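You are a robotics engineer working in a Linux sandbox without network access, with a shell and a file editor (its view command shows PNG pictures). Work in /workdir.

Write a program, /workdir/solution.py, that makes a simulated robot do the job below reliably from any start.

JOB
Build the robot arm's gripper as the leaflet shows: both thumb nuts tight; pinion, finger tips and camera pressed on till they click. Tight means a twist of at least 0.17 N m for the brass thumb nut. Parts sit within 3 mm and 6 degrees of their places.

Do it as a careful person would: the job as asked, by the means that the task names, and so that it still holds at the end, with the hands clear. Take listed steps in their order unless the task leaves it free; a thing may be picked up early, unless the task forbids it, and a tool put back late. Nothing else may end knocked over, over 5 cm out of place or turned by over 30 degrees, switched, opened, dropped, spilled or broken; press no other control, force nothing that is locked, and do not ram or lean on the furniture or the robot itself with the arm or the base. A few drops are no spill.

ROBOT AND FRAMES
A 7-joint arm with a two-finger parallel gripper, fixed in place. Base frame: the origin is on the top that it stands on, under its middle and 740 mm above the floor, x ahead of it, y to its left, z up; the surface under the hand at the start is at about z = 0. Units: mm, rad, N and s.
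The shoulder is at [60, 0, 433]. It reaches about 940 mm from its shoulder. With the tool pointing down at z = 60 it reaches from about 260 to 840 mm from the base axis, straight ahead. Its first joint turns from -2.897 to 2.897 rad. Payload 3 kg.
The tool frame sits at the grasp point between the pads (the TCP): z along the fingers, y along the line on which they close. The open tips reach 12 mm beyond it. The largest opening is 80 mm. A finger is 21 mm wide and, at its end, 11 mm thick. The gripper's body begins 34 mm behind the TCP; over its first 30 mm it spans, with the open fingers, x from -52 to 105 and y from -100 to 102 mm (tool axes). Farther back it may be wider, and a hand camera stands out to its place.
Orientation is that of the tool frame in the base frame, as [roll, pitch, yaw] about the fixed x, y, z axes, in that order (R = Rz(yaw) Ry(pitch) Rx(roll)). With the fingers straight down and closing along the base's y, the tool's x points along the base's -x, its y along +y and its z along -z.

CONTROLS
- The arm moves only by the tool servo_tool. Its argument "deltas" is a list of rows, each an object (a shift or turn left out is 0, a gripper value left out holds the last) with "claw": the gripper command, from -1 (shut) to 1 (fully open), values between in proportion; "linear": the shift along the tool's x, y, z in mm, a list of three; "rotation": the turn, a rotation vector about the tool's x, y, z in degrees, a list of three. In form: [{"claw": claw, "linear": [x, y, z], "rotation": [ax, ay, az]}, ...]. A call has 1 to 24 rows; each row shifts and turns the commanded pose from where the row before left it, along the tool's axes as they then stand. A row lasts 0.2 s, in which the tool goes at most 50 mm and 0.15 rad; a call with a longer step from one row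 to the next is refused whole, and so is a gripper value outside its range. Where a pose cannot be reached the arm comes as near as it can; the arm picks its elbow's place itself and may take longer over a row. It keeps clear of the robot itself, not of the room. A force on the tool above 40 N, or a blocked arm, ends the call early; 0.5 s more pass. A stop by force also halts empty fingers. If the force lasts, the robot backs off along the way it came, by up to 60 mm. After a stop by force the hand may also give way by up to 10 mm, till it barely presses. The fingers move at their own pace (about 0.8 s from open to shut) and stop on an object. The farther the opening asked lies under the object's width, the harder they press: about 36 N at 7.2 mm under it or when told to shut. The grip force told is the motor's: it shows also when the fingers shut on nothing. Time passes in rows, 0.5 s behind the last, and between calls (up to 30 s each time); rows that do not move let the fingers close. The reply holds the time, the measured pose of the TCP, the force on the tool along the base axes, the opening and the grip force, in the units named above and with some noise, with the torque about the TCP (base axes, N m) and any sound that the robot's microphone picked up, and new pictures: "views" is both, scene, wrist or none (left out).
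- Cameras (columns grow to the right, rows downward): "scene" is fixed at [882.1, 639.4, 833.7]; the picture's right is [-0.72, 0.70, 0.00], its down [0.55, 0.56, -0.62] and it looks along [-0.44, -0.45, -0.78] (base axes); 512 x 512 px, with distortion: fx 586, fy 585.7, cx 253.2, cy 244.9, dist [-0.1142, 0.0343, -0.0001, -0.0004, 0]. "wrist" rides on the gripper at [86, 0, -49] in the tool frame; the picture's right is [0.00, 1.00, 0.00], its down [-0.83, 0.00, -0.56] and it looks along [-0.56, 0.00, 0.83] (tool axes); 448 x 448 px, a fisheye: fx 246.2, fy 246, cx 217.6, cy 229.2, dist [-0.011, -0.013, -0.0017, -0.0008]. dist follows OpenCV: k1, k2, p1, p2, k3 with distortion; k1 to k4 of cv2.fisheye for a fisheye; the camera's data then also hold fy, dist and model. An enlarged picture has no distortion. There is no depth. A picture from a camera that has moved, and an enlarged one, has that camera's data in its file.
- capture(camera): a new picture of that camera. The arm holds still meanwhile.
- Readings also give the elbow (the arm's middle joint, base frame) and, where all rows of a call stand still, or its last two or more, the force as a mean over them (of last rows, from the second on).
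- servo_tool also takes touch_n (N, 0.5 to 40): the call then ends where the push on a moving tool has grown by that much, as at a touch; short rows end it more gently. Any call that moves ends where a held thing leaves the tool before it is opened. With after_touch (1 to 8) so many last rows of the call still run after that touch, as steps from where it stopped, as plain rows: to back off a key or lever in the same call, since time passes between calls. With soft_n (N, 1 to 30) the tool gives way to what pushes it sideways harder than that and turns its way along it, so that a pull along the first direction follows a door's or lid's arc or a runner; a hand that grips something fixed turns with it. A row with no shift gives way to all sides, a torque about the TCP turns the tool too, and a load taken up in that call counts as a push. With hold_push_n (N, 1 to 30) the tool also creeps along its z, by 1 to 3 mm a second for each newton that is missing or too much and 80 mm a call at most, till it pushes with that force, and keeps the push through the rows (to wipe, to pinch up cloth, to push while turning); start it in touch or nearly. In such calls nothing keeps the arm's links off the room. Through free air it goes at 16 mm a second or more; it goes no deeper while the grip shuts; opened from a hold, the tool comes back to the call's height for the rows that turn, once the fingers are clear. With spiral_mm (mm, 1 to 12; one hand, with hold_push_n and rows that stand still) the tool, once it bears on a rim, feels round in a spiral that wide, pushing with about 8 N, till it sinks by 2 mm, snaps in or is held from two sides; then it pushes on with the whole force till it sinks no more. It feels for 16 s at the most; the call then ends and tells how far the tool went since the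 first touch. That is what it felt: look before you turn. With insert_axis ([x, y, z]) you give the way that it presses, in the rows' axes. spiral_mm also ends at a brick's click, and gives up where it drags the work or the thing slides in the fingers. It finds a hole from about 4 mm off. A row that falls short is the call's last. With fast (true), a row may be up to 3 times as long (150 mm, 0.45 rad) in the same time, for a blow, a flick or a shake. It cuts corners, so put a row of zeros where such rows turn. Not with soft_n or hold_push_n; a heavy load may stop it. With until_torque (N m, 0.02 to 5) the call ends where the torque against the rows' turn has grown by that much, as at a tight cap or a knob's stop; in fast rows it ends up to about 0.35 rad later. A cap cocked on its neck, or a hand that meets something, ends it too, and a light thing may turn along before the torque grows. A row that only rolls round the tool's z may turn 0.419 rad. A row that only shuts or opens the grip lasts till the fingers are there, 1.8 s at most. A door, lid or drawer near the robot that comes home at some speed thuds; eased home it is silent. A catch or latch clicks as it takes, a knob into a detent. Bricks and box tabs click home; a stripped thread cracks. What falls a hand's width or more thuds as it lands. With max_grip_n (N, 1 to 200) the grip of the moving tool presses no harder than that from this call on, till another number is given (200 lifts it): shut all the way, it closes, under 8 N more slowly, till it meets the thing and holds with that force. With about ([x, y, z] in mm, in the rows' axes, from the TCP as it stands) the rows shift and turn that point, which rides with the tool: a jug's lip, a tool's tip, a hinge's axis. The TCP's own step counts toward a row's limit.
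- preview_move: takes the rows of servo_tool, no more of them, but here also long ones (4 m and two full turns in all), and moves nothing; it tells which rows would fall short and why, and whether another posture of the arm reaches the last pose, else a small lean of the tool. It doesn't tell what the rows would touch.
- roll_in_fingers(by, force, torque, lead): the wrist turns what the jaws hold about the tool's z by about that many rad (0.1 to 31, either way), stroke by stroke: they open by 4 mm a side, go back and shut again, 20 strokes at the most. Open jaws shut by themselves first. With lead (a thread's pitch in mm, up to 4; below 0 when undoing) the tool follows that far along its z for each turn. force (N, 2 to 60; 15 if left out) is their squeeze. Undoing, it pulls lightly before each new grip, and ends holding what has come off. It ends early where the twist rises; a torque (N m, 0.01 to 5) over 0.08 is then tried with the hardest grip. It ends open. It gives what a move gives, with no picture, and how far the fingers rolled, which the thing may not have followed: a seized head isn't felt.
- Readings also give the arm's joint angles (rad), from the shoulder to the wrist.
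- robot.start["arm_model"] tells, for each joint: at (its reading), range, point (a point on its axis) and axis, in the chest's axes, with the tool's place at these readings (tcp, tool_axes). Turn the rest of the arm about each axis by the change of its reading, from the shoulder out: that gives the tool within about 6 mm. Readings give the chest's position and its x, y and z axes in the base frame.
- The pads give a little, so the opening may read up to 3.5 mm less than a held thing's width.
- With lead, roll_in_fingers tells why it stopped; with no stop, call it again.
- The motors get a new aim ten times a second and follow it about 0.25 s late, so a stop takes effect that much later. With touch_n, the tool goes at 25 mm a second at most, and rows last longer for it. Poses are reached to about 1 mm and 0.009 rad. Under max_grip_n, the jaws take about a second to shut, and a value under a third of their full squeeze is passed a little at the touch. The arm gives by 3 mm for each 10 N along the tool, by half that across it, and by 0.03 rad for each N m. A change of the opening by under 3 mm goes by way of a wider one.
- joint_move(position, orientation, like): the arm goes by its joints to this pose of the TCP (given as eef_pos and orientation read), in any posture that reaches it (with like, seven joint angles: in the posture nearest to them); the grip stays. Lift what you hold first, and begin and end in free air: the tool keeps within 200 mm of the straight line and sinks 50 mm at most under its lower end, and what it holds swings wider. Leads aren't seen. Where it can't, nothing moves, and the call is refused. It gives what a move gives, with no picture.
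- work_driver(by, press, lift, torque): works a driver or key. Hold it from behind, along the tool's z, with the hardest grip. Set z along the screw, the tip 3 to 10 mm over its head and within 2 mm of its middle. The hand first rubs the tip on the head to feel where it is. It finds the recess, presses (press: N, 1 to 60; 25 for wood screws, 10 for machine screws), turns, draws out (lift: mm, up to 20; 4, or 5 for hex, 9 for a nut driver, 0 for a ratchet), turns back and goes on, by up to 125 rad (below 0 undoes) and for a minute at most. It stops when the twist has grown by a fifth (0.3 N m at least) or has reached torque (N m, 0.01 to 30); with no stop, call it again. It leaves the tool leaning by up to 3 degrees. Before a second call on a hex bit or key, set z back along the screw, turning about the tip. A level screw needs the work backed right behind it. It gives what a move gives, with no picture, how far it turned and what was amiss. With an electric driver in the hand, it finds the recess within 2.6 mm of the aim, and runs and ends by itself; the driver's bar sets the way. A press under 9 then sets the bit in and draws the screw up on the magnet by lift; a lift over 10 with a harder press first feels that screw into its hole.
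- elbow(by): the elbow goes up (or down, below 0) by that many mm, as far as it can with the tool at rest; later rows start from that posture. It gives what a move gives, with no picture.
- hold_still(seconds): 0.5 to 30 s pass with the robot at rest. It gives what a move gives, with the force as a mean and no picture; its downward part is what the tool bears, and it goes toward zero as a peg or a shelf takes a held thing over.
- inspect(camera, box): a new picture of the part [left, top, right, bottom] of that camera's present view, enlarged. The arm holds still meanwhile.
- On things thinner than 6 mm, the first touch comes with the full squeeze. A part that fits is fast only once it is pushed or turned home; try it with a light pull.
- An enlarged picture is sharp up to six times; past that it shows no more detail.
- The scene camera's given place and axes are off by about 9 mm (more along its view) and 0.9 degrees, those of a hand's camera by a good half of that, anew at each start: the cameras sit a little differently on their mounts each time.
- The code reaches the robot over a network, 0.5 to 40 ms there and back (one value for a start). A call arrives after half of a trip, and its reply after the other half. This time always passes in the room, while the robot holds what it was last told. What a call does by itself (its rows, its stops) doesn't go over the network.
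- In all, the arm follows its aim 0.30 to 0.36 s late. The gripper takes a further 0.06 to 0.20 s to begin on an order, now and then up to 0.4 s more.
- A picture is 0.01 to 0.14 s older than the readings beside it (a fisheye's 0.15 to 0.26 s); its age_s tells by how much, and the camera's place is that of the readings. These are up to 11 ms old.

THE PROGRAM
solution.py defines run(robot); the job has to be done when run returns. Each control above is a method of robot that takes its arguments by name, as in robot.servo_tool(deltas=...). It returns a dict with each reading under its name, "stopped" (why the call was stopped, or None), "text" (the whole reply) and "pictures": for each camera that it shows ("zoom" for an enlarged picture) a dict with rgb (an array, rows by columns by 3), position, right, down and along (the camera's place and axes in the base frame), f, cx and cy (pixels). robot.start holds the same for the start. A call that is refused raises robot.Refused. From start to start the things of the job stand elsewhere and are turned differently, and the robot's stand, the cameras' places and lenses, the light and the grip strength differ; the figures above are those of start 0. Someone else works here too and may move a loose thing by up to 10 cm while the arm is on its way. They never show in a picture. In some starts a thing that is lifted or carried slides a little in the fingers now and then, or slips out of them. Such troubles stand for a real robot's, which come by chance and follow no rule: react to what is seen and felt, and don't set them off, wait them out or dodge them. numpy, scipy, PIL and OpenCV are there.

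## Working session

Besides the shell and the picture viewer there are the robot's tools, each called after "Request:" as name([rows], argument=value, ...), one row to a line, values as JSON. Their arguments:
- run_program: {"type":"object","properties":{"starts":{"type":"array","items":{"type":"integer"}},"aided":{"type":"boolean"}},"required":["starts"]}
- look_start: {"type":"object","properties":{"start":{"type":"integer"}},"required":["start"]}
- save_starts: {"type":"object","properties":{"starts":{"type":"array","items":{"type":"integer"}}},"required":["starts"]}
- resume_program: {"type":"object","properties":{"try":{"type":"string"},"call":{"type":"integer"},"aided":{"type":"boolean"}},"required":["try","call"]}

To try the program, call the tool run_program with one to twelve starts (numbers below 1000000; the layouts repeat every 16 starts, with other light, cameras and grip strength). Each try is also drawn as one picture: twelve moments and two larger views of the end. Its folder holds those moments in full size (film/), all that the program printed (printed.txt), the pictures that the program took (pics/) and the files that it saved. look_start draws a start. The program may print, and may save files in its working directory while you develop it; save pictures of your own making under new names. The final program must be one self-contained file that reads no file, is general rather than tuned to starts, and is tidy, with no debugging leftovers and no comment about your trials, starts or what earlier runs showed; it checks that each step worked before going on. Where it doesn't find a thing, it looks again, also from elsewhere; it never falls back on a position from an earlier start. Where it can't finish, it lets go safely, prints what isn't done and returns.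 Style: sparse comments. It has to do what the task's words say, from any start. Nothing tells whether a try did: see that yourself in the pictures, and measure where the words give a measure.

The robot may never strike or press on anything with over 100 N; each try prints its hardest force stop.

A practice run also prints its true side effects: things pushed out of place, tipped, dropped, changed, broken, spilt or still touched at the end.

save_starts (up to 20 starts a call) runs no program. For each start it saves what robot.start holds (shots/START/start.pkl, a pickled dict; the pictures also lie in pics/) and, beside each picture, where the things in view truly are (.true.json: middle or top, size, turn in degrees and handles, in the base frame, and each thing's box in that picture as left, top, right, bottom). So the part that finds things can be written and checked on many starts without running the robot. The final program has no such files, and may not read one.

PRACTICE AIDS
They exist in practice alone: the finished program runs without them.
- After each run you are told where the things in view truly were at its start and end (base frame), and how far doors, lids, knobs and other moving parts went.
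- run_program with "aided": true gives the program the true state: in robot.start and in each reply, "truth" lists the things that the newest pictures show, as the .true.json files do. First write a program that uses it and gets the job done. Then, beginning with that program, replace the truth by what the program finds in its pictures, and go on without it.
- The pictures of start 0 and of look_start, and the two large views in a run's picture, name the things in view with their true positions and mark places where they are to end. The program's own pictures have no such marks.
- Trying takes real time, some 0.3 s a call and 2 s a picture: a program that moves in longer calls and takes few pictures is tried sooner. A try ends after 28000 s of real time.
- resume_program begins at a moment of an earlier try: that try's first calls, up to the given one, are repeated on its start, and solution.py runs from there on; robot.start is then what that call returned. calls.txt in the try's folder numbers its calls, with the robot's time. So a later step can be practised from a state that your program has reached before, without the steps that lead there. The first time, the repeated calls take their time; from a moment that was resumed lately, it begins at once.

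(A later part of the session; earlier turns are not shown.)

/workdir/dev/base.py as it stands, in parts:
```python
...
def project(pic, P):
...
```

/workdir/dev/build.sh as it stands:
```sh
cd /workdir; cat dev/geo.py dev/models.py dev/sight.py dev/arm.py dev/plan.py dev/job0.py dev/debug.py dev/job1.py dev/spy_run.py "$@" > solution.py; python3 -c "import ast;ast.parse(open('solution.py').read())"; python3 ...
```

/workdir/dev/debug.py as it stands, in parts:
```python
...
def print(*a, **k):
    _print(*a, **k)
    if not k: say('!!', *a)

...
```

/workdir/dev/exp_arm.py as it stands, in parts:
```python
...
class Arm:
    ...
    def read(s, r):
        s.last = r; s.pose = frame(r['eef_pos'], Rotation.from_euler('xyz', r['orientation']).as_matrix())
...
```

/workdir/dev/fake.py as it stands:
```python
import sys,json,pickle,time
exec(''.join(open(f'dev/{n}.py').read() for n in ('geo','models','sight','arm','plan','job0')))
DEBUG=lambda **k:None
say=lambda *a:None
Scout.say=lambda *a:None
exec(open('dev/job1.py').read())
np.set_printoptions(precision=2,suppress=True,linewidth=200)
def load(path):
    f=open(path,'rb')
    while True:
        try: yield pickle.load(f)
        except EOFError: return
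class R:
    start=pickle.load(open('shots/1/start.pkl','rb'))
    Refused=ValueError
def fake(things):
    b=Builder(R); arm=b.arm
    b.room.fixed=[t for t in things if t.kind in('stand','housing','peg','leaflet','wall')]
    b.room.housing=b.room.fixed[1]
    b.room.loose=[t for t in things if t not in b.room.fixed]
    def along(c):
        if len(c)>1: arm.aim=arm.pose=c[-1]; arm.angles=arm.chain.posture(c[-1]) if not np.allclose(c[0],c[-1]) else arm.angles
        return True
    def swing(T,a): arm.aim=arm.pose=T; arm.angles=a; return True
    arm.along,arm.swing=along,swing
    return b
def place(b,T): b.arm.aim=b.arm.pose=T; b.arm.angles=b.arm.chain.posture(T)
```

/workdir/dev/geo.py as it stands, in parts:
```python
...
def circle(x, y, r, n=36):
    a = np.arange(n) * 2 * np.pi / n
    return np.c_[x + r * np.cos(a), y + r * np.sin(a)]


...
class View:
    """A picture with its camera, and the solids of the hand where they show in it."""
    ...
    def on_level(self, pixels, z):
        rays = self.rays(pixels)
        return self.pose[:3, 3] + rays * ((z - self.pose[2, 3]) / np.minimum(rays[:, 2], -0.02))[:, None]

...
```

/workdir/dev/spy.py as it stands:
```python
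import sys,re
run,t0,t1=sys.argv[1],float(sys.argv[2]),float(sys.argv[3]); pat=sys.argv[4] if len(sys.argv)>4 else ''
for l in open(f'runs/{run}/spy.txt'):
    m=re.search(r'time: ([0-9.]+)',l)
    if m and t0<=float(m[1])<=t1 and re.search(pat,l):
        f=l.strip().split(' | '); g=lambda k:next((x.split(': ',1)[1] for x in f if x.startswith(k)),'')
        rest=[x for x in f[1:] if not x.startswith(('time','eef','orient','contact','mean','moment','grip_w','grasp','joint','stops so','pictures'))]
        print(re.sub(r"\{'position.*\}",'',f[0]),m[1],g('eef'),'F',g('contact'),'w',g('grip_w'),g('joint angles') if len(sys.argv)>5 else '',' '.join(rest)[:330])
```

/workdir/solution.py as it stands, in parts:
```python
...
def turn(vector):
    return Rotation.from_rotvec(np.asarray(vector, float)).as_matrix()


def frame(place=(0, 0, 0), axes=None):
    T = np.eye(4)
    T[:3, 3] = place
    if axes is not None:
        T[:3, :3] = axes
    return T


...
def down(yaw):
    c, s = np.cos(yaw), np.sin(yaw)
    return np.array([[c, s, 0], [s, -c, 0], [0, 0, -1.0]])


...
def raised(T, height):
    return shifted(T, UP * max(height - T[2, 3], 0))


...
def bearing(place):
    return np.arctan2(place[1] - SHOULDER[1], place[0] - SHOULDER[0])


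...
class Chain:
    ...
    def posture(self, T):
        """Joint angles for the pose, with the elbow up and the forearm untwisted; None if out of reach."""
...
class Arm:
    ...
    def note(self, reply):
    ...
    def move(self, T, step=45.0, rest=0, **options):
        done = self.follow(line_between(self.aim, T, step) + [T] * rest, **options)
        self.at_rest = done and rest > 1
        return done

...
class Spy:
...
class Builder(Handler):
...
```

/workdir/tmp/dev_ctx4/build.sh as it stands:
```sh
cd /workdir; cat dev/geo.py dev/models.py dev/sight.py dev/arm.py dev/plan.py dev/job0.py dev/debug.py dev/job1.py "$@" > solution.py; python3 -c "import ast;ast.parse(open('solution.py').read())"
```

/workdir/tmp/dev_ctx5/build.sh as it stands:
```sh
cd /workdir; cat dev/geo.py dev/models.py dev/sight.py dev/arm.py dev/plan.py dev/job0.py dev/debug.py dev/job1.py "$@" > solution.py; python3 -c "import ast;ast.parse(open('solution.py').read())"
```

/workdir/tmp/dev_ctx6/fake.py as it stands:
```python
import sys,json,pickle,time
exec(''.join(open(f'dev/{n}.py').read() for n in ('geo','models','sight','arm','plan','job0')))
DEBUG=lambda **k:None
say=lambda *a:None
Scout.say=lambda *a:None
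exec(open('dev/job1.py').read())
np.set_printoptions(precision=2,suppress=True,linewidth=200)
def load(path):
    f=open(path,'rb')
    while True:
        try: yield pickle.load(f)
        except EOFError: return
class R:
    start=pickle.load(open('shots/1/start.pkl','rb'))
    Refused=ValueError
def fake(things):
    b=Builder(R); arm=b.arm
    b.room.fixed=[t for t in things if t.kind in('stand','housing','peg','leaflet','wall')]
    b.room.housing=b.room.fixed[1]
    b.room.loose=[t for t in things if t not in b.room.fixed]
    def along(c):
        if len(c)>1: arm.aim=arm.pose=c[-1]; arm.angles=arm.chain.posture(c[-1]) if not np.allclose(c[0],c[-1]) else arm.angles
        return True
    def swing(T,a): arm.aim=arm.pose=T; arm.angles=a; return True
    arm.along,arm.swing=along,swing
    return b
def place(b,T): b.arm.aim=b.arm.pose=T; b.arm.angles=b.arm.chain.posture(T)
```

```bash
cd /workdir && cat > tmp/post.py <<'E'
exec(open('dev/fake.py').read())
s=pickle.load(open('shots/15/start.pkl','rb')); v=View(s['pictures']['scene'])
print(v.on_level(np.array([[302,108.],[291,106],[313,106]]),100))
tiles=[]
for i in (15,7,2,3,13,6,111,127):
    s=pickle.load(open(f'shots/{i}/start.pkl','rb')); v=View(s['pictures']['scene'])
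    c=v.project((-40,60,200))[0]; k=1.6
    M=np.float32([[k,0,200-k*c[0]],[0,k,200-k*c[1]]])
    im=cv2.warpAffine(v.rgb,M,(400,400),flags=cv2.INTER_CUBIC)
    P=lambda p:((v.project(np.array(p,float))-c)*k+200).astype(np.int32)
    cv2.polylines(im,[P([(-180,-135,100),(147,-135,100),(147,215,100),(-180,215,100)])],True,(255,0,0),1)
    for z in (100,300,500): cv2.polylines(im,[P(np.c_[circle(-125,160,28),np.full(36,z)])],True,(255,255,0),1)
    tiles.append(im)
cv2.imwrite('tmp/v.png',np.vstack([np.hstack(tiles[:4]),np.hstack(tiles[4:])])[...,::-1])
E
python3 tmp/post.py; python3 dev/spy.py 042_start63 596 1110 'reach|block|joint_move' j | cut -c1-260 | awk 'NR<=14 || NR%12==0' | head -40
```

```text
[[-200.4   138.16  100.  ]
 [-185.73  109.11  100.  ]
 [-234.05  147.68  100.  ]]
348 joint_move  rows=0 676.0 [-76.2, 376.8, 187.5] F [-0.4, -0.8, -0.3] w 30.2 [1.888, 0.12, 0.026, 2.719, -0.016, 0.3, 0.007] 
362 joint_move  rows=0 713.1 [-39.7, 314.7, 117.9] F [-0.2, 1.1, 0.6] w 38.3 [1.553, 0.295, 0.279, 2.786, 0.169, 0.237, -2.663] 
371 servo_tool {'touch_n': 5} rows=4 723.4 [-47.2, 296.4, 23.4] F [-0.7, 0.0, 0.2] w 38.3 [1.656, 0.665, 0.208, 2.686, 0.227, -0.037, -2.724] stopped in row 4: the arm was blocked (arm near the robot's body); the commanded pose is now the measured one
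377 servo_tool {} rows=2 731.1 [-46.3, 300.1, 173.3] F [-0.1, -0.6, -0.4] w 38.3 [1.773, 0.04, 0.131, 2.861, 0.316, 0.414, -2.726] out of reach, approached as far as the arm can: row 1 (row 1: the arm would meet the robot's body; short by 13.0 mm and 0.0 rad)
378 servo_tool {} rows=4 732.6 [-46.3, 300.1, 173.2] F [0.5, -0.5, 0.5] w 38.3 [1.773, 0.04, 0.131, 2.861, 0.316, 0.414, -2.726] out of reach, approached as far as the arm can: row 1 (row 1: the arm would meet the robot's body; short by 24.0 mm and 0.0 rad)
379 servo_tool {} rows=6 733.8 [-46.3, 300.1, 173.2] F [0.1, 0.3, -0.4] w 38.3 [1.773, 0.04, 0.131, 2.861, 0.316, 0.414, -2.726] out of reach, approached as far as the arm can: row 1 (row 1: the arm would meet the robot's body; short by 28.0 mm and 0.0 rad)
380 servo_tool {} rows=2 735.7 [-46.3, 300.1, 173.2] F [0.4, -0.1, 0.0] w 38.3 [1.773, 0.04, 0.131, 2.861, 0.316, 0.414, -2.726] out of reach, approached as far as the arm can: row 1 (row 1: the arm would meet the robot's body; short by 19.0 mm and 0.0 rad)
381 servo_tool {} rows=4 737.0 [-46.3, 300.1, 173.2] F [-0.4, 0.3, -0.2] w 38.3 [1.773, 0.04, 0.131, 2.861, 0.316, 0.414, -2.726] out of reach, approached as far as the arm can: row 1 (row 1: the arm would meet the robot's body; short by 23.0 mm and 0.0 rad)
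382 servo_tool {} rows=6 738.2 [-46.3, 300.2, 173.2] F [-0.3, 0.4, -0.8] w 38.3 [1.773, 0.04, 0.131, 2.861, 0.316, 0.414, -2.726] out of reach, approached as far as the arm can: row 1 (row 1: the arm would meet the robot's body; short by 28.0 mm and 0.0 rad)
383 servo_tool {} rows=2 740.1 [-46.3, 300.2, 173.2] F [0.3, 1.2, -0.4] w 38.3 [1.773, 0.04, 0.131, 2.861, 0.316, 0.414, -2.726] out of reach, approached as far as the arm can: row 1 (row 1: the arm would meet the robot's body; short by 18.0 mm and 0.0 rad)
384 servo_tool {} rows=4 741.5 [-46.3, 300.1, 173.2] F [0.9, -0.5, -0.1] w 38.3 [1.773, 0.04, 0.131, 2.861, 0.316, 0.414, -2.726] out of reach, approached as far as the arm can: row 1 (row 1: the arm would meet the robot's body; short by 23.0 mm and 0.0 rad)
385 servo_tool {} rows=6 742.7 [-46.3, 300.1, 173.2] F [0.2, 0.2, 0.5] w 38.3 [1.773, 0.04, 0.131, 2.861, 0.316, 0.414, -2.726] out of reach, approached as far as the arm can: row 1 (row 1: the arm would meet the robot's body; short by 27.0 mm and 0.0 rad)
386 servo_tool {} rows=2 744.8 [-46.3, 300.1, 173.2] F [-0.1, 0.5, 0.0] w 38.3 [1.773, 0.04, 0.131, 2.861, 0.316, 0.414, -2.726] out of reach, approached as far as the arm can: row 1 (row 1: the arm would meet the robot's body; short by 18.0 mm and 0.0 rad)
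387 servo_tool {} rows=4 746.3 [-46.3, 300.2, 173.2] F [-0.5, -0.5, 0.1] w 38.3 [1.773, 0.04, 0.131, 2.861, 0.316, 0.414, -2.726] out of reach, approached as far as the arm can: row 1 (row 1: the arm would meet the robot's body; short by 25.0 mm and 0.0 rad)
397 servo_tool {} rows=6 761.4 [-46.2, 300.0, 174.2] F [0.4, 0.1, -0.4] w 38.3 [1.773, 0.037, 0.131, 2.861, 0.316, 0.417, -2.724] out of reach, approached as far as the arm can: row 1 (row 1: the arm would meet the robot's body; short by 25.0 mm and 0.0 rad)
409 servo_tool {} rows=6 780.4 [-46.2, 300.0, 174.2] F [0.0, -0.6, -0.2] w 38.3 [1.773, 0.037, 0.131, 2.861, 0.316, 0.417, -2.724] out of reach, approached as far as the arm can: row 1 (row 1: the arm would meet the robot's body; short by 26.0 mm and 0.0 rad)
421 servo_tool {} rows=6 798.8 [-46.2, 300.0, 174.2] F [0.3, 0.5, -0.5] w 38.3 [1.773, 0.037, 0.131, 2.861, 0.316, 0.417, -2.724] out of reach, approached as far as the arm can: row 1 (row 1: the arm would meet the robot's body; short by 25.0 mm and 0.0 rad)
433 servo_tool {} rows=6 817.8 [-46.2, 300.0, 174.2] F [0.6, -1.0, 0.0] w 38.3 [1.773, 0.037, 0.131, 2.861, 0.316, 0.417, -2.724] out of reach, approached as far as the arm can: row 1 (row 1: the arm would meet the robot's body; short by 26.0 mm and 0.0 rad)
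445 servo_tool {} rows=6 836.6 [-46.2, 300.0, 174.2] F [0.0, 0.5, 0.4] w 38.3 [1.773, 0.037, 0.131, 2.861, 0.316, 0.417, -2.724] out of reach, approached as far as the arm can: row 1 (row 1: the arm would meet the robot's body; short by 26.0 mm and 0.0 rad)
457 servo_tool {} rows=6 856.0 [-46.2, 300.0, 174.2] F [0.2, -0.5, 0.3] w 38.3 [1.773, 0.037, 0.131, 2.861, 0.316, 0.417, -2.724] out of reach, approached as far as the arm can: row 1 (row 1: the arm would meet the robot's body; short by 26.0 mm and 0.0 rad)
485 servo_tool {} rows=6 918.7 [-69.2, 337.6, 247.3] F [-0.3, -0.2, 0.2] w 38.3 [1.616, -0.108, 0.333, 2.71, 0.028, 0.733, -3.252] out of reach, approached as far as the arm can: row 1 (row 1: the arm would meet the robot's body; short by 39.0 mm and 0.0 rad)
498 servo_tool {} rows=1 942.4 [-69.0, 337.7, 250.3] F [-0.4, 0.8, 0.3] w 38.3 [1.618, -0.119, 0.333, 2.709, 0.033, 0.745, -3.255] out of reach, approached as far as the arm can: row 1 (row 1: the arm would meet the robot's body; short by 11.0 mm and 0.0 rad)
510 servo_tool {} rows=1 970.7 [-69.0, 337.7, 250.3] F [0.9, -0.7, -0.8] w 38.3 [1.618, -0.119, 0.333, 2.709, 0.033, 0.745, -3.255] out of reach, approached as far as the arm can: row 1 (row 1: the arm would meet the robot's body; short by 12.0 mm and 0.0 rad)
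522 servo_tool {} rows=1 998.7 [-69.0, 337.7, 250.3] F [0.4, 0.6, -0.6] w 38.3 [1.618, -0.119, 0.333, 2.709, 0.033, 0.745, -3.255] out of reach, approached as far as the arm can: row 1 (row 1: the arm would meet the robot's body; short by 13.0 mm and 0.0 rad)
534 servo_tool {} rows=1 1024.9 [-69.0, 337.7, 250.3] F [0.8, 0.8, 0.3] w 38.3 [1.618, -0.119, 0.333, 2.709, 0.033, 0.745, -3.255] out of reach, approached as far as the arm can: row 1 (row 1: the arm would meet the robot's body; short by 13.0 mm and 0.0 rad)
570 servo_tool {} rows=2 1108.0 [-47.8, 298.3, 153.0] F [-0.2, 0.7, 0.7] w 0.3 [2.37, 0.14, -0.401, 2.831, 0.435, 0.387, -3.023] out of reach, approached as far as the arm can: row 2 (row 2: the arm would meet the robot's body; short by 18.0 mm and 0.0 rad)
```

View /workdir/tmp/v.png

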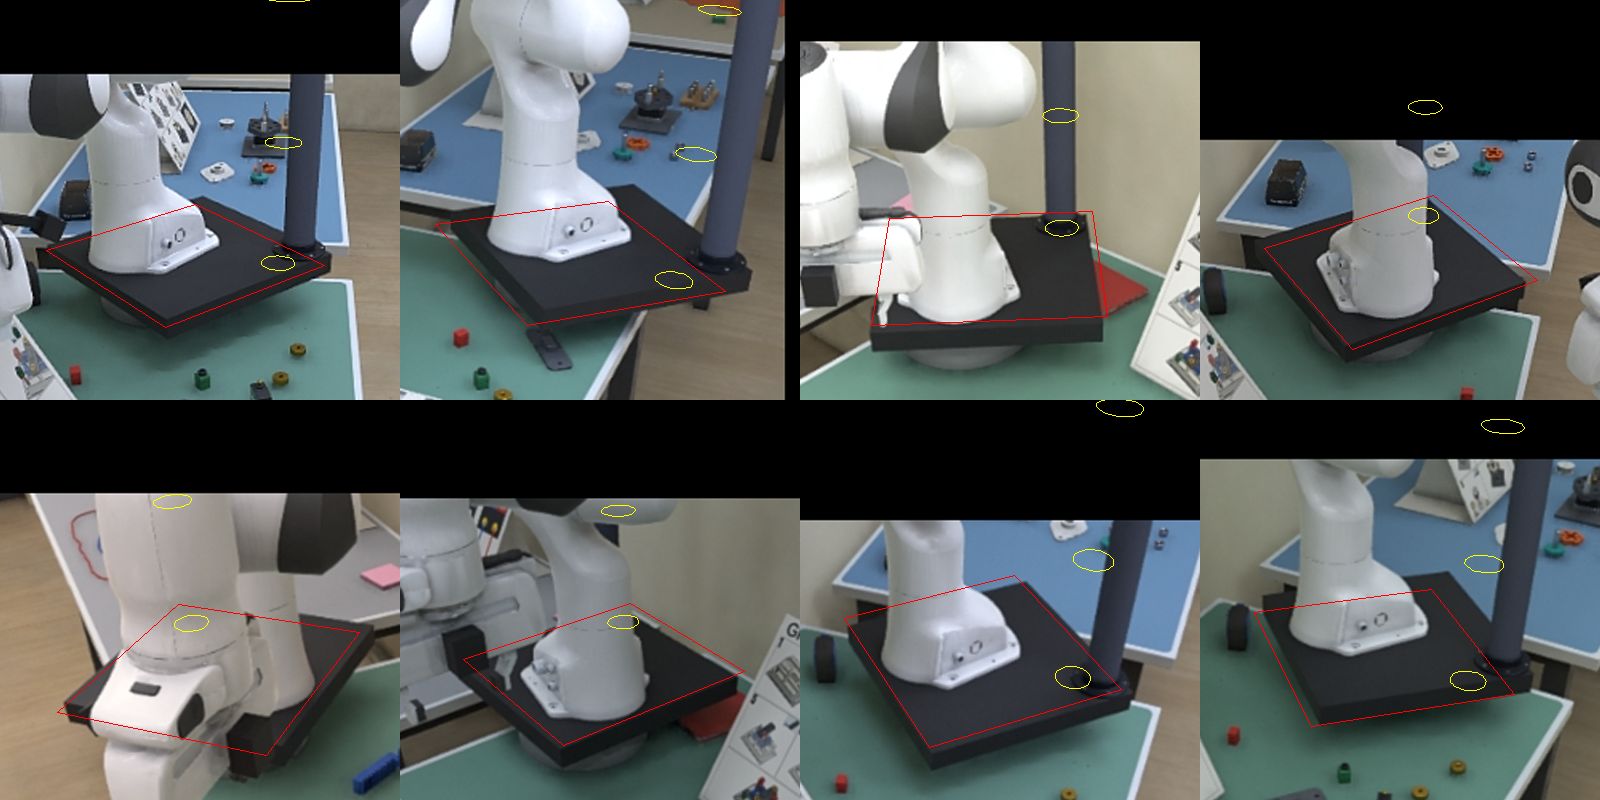

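```bash
cd /workdir && cat > dev/exp_mast.py <<'E'


def run(robot):
    robot = Spy(robot)
    b = Builder(robot); arm = b.arm
    print(robot.start['arm_model'].keys(), [k for k in robot.start])
    arm.move(raised(arm.aim, 420))
    for place, lean, wrist in (((330, 430, 500), 0.9, 0.0), ((120, 560, 500), 0.9, 0.0), ((330, 430, 650), 1.2, 0.0), ((450, 200, 600), 1.1, 0.3)):
        T = frame(place, down(wrist + bearing(place)) @ turn((0, lean, 0)))
        a = arm.chain.posture(T)
        print(place, a)
        try:
            arm.note(robot.joint_move(position=list(map(float, place)), orientation=Rotation.from_matrix(T[:3, :3]).as_euler('xyz').tolist()))
        except robot.Refused as e:
            print('refused', e); continue
        robot.hold_still(seconds=0.5)
        robot.capture(camera='wrist')
    r = robot.preview_move(deltas=[{'linear': [0, 0, 10]}])
    print(r['text'], [k for k in r])
E
cp solution.py tmp/solution_042.py; sh dev/build.sh dev/exp_mast.py; python3 dev/spy.py 041_start47 810 895 '' j | cut -c1-250 | head -40
```

```text
403 hold_still {'seconds': 0.5} rows=0 810.4 [221.5, 484.0, 136.6] F [-0.5, 0.7, 0.3] w 30.6 [1.18, 0.469, 0.059, 2.332, -0.073, 0.346, -2.81] 
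405 servo_tool {} rows=2 813.5 [221.2, 485.5, 172.4] F [0.6, -0.4, 0.2] w 30.6 [1.161, 0.377, 0.082, 2.347, -0.07, 0.422, -2.812] 
406 servo_tool {} rows=2 815.2 [222.9, 484.8, 208.3] F [-1.2, -0.1, -0.3] w 30.6 [1.138, 0.284, 0.103, 2.36, -0.058, 0.499, -2.824] 
407 servo_tool {} rows=3 817.6 [222.0, 485.4, 267.0] F [0.2, 0.1, 0.5] w 30.6 [1.115, 0.152, 0.133, 2.353, -0.031, 0.641, -2.841] 
408 servo_tool {} rows=3 819.4 [222.2, 486.4, 339.1] F [-1.2, 0.5, 0.1] w 30.6 [1.098, 0.017, 0.152, 2.304, -0.002, 0.822, -2.862] 
409 joint_move  rows=0 835.2 [-16.1, 365.1, 201.4] F [-0.5, -0.1, 0.5] w 30.6 [1.337, 0.017, 0.433, 2.81, -0.04, 0.318, 0.663] 
410 hold_still {'seconds': 0.5} rows=0 836.2 [-16.0, 365.2, 201.4] F [0.5, -0.4, 0.1] w 30.6 [1.337, 0.017, 0.431, 2.81, -0.038, 0.318, 0.663] 
412 servo_tool {'max_grip_n': 200} rows=1 837.9 [-16.0, 365.2, 201.3] F [-0.7, -0.4, 0.7] w 38.8 [1.337, 0.016, 0.433, 2.812, -0.021, 0.311, 0.653] 
413 servo_tool {} rows=3 842.1 [-15.7, 365.0, 260.5] F [-0.4, -1.0, 0.3] w 38.8 [1.377, -0.208, 0.435, 2.808, 0.176, 0.524, 0.513] 
414 servo_tool {} rows=3 843.9 [-15.2, 365.3, 334.6] F [-0.7, -0.3, 1.2] w 38.8 [1.4, -0.419, 0.396, 2.751, 0.223, 0.791, 0.469] 
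415 servo_tool {'max_grip_n': 200} rows=1 845.0 [-15.2, 365.5, 334.4] F [0.0, 0.1, -0.5] w 38.8 [1.4, -0.417, 0.396, 2.749, 0.223, 0.791, 0.469] 
416 servo_tool {'max_grip_n': 200} rows=1 850.0 [-15.2, 365.5, 334.4] F [0.0, -0.6, -0.6] w 38.8 [1.4, -0.417, 0.396, 2.749, 0.223, 0.791, 0.469] 
417 servo_tool {'max_grip_n': 200} rows=1 855.8 [-15.2, 365.5, 334.4] F [-0.2, 0.7, -0.3] w 38.8 [1.4, -0.417, 0.396, 2.749, 0.223, 0.791, 0.469] 
418 servo_tool {'max_grip_n': 200} rows=1 861.3 [-15.2, 365.5, 334.4] F [-0.2, -0.4, 0.3] w 38.8 [1.4, -0.419, 0.396, 2.749, 0.223, 0.791, 0.469] 
419 servo_tool {'max_grip_n': 200} rows=1 866.5 [-15.2, 365.5, 334.4] F [0.5, 0.3, -0.2] w 38.8 [1.4, -0.419, 0.396, 2.749, 0.223, 0.791, 0.469] 
420 joint_move  rows=0 873.4 [-56.3, 313.6, 166.6] F [0.3, 0.4, -0.1] w 38.8 [2.096, 0.099, -0.271, 2.932, -0.508, 0.024, -2.239] 
421 servo_tool {} rows=7 875.5 [-48.2, 290.9, 45.7] F [-0.3, 0.1, -0.3] w 38.8 [2.285, 0.696, -0.372, 2.812, -0.426, -0.452, -2.175] 
422 hold_still {'seconds': 0.5} rows=0 876.5 [-48.1, 290.7, 45.6] F [-0.5, 0.0, -0.4] w 38.8 [2.286, 0.698, -0.372, 2.813, -0.424, -0.454, -2.176] 
424 servo_tool {'touch_n': 6} rows=4 878.2 [-48.0, 293.5, 31.4] F [0.0, -0.5, 0.1] w 38.8 [2.276, 0.756, -0.358, 2.777, -0.419, -0.478, -2.171] 
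425 servo_tool {} rows=3 879.5 [-47.8, 293.5, 31.4] F [-0.5, 0.0, -0.1] w 38.8 [2.276, 0.756, -0.358, 2.777, -0.419, -0.478, -2.171] 
426 servo_tool {} rows=3 880.8 [-48.9, 293.2, 32.4] F [0.2, 0.4, 0.2] w 38.8 [2.279, 0.752, -0.358, 2.779, -0.417, -0.476, -2.169] 
427 servo_tool {} rows=3 882.0 [-48.9, 293.2, 32.4] F [0.7, 0.9, 0.1] w 38.8 [2.279, 0.752, -0.358, 2.779, -0.417, -0.476, -2.169] 
428 servo_tool {} rows=3 883.3 [-47.9, 293.5, 32.4] F [0.2, 0.1, 0.5] w 38.8 [2.276, 0.754, -0.36, 2.779, -0.419, -0.476, -2.171] 
429 servo_tool {'touch_n': 5} rows=4 884.7 [-48.7, 294.9, 17.4] F [-0.2, -0.2, 0.2] w 38.8 [2.272, 0.813, -0.346, 2.742, -0.407, -0.501, -2.164] 
430 servo_tool {'max_grip_n': 200} rows=1 885.8 [-48.7, 294.9, 17.3] F [-0.1, -0.8, -0.3] w 23.5 [2.272, 0.813, -0.346, 2.742, -0.407, -0.501, -2.164] 
431 servo_tool {} rows=2 886.9 [-48.5, 292.8, 36.0] F [-0.7, -0.6, -1.0] w 23.5 [2.279, 0.737, -0.363, 2.787, -0.421, -0.469, -2.171] 
432 servo_tool {} rows=3 888.8 [-49.7, 291.5, 119.2] F [-0.4, -0.3, -0.3] w 23.5 [2.309, 0.337, -0.452, 2.943, -0.485, -0.218, -2.21] 
433 joint_move  rows=0 890.5 [0.0, 325.3, 113.7] F [-0.1, -0.4, 0.0] w 23.5 [1.892, 0.347, -0.12, 2.908, -0.038, -0.204, -2.756] 
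434 servo_tool {} rows=3 891.7 [1.3, 326.0, 40.2] F [0.1, -0.5, 0.4] w 23.5 [1.862, 0.675, -0.094, 2.775, -0.061, -0.4, -2.724] 
435 servo_tool {'touch_n': 3} rows=9 894.1 [0.9, 325.4, 17.2] F [0.0, 0.5, -0.5] w 23.5 [1.864, 0.768, -0.091, 2.728, -0.065, -0.443, -2.716] stopped in row 9: the force on the tool changed by as much as was asked; the commanded pose now lies on the 
```

Request:
run_program(starts=[15], aided=true)

```text
start 15: the program ran to its end; ended at 16 s after 14 calls; force stops 0; side effects: none; picture: runs/043_start15/film.png
truly, at the start (base frame, mm): black gripper servo middle [100.0, 371.0, 23.0], turned 63.0 degrees; blue toothed jaw middle [402.0, 749.0, 29.0], turned 179.0 degrees; blue toothed jaw middle [536.0, 660.0, 29.0], turned -165.0 degrees; grey bridge plate middle [221.0, 303.0, 8.0], turned -83.0 degrees; orange pinion middle [307.0, 581.0, 6.0], turned 71.0 degrees; red finger tip middle [337.0, 399.0, 12.0], turned 131.0 degrees; red finger tip middle [261.0, 131.0, 12.0], turned -31.0 degrees; brass thumb nut middle [-48.0, 295.0, 7.0], turned 63.0 degrees; brass thumb nut middle [29.0, 337.0, 7.0], turned -124.0 degrees; green camera middle [123.0, 267.0, 14.0], turned -8.0 degrees; leaflet middle [529.0, 298.0, 133.0], turned -144.0 degrees
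truly, at the end (base frame, mm): black gripper servo middle [100.0, 371.0, 23.0], turned 63.0 degrees; blue toothed jaw middle [402.0, 749.0, 29.0], turned 179.0 degrees; blue toothed jaw middle [536.0, 660.0, 29.0], turned -165.0 degrees; grey bridge plate middle [221.0, 303.0, 8.0], turned -83.0 degrees; orange pinion middle [307.0, 581.0, 6.0], turned 71.0 degrees; red finger tip middle [337.0, 399.0, 12.0], turned 131.0 degrees; red finger tip middle [261.0, 131.0, 12.0], turned -31.0 degrees; brass thumb nut middle [-48.0, 295.0, 7.0], turned 63.0 degrees; brass thumb nut middle [29.0, 337.0, 7.0], turned -124.0 degrees; green camera middle [123.0, 267.0, 14.0], turned -8.0 degrees
dict_keys(['at', 'range', 'point', 'axis', 'slides', 'tcp', 'tool_axes']) ['stopped', 'text', 'time', 'eef_pos', 'orientation', 'contact_force', 'moment', 'grip_width', 'grasp_force', 'joint angles', 'elbow', 'chest position', 'chest axes', 'truth', 'pictures', 'arm_model']
(330, 430, 500) [ 1.01  -0.406 -0.     2.712  0.001 -0.065 -3.142]
(120, 560, 500) [ 1.465 -0.23  -0.001  2.546  0.001 -0.075 -3.143]
(330, 430, 650) [ 1.01  -0.554 -0.001  2.6    0.001 -0.104 -3.142]
(450, 200, 600) [ 0.868 -0.855 -0.384  2.799  0.139  0.087 -3.608]
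every row is in reach ['stopped', 'text', 'every row is in reach', 'truth', 'pictures']
```

```bash
cd /workdir; ls; ls dev; wc -l dev/*.py; cat dev/build.sh; ls runs | tail -20; ls runs/043_start15 runs/043_start15/pics
```

```text
dev
pics
runs
shots
solution.py
start0
tmp
arm.py
ba0.py
base.py
build.sh
dbg.py
debug.py
dry.sh
exp_arm.py
exp_mast.py
exp_roll.py
exp_snap.py
exp_tight.py
exp_topple.py
fake.py
geo.py
geo_old.py
house.pkl
job0.py
job1.py
layouts.pkl
mk_layouts.py
models.py
models_old.py
mont.py
plan.py
rep.sh
show.py
show2.py
show3.py
sight.py
spy.py
spy_run.py
t_dry.py
t_exam.py
t_exam2.py
t_fit.py
t_hand.py
t_house.py
t_parts.py
t_pick.py
t_plan.py
t_sc2.py
t_sc3.py
t_scene.py
t_slide.py
t_steps.py
t_survey.py
t_view.py
t_wr.py
tri.py
views10.pkl
views4.pkl
views7.pkl
views8.pkl
   297 dev/arm.py
    28 dev/ba0.py
    54 dev/base.py
    61 dev/dbg.py
    57 dev/debug.py
    56 dev/exp_arm.py
    19 dev/exp_mast.py
    15 dev/exp_roll.py
    27 dev/exp_snap.py
    20 dev/exp_tight.py
    33 dev/exp_topple.py
    27 dev/fake.py
   322 dev/geo.py
   270 dev/geo_old.py
   241 dev/job0.py
   356 dev/job1.py
    25 dev/mk_layouts.py
   100 dev/models.py
    47 dev/models_old.py
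    10 dev/mont.py
   191 dev/plan.py
    11 dev/show.py
    13 dev/show2.py
    13 dev/show3.py
   376 dev/sight.py
     8 dev/spy.py
     5 dev/spy_run.py
    70 dev/t_dry.py
    20 dev/t_exam.py
    11 dev/t_exam2.py
    17 dev/t_fit.py
    19 dev/t_hand.py
    21 dev/t_house.py
    58 dev/t_parts.py
    12 dev/t_pick.py
    24 dev/t_plan.py
     8 dev/t_sc2.py
    12 dev/t_sc3.py
    28 dev/t_scene.py
    14 dev/t_slide.py
    16 dev/t_steps.py
    32 dev/t_survey.py
    17 dev/t_view.py
    21 dev/t_wr.py
    15 dev/tri.py
  3097 total
cd /workdir; cat dev/geo.py dev/models.py dev/sight.py dev/arm.py dev/plan.py dev/job0.py dev/debug.py dev/job1.py dev/spy_run.py "$@" > solution.py; python3 -c "import ast;ast.parse(open('solution.py').read())"; python3 -m pyflakes solution.py 2>/dev/null | head
033_start21
033_start26
037_start0
038_start33
038_start35
038_start36
038_start38
039_start15
040_start15
041_start40
041_start45
041_start47
041_start49
042_start34
042_start39
042_start43
042_start44
042_start46
042_start63
043_start15
runs/043_start15:
calls.txt
film
film.png
pics
printed.txt
say.txt
solution.py
spy.txt

runs/043_start15/pics:
000_scene.json
000_scene.png
000_wrist.json
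000_wrist.png
005_wrist.json
005_wrist.png
008_wrist.json
008_wrist.png
012_wrist.json
012_wrist.png
015_wrist.json
015_wrist.png
```

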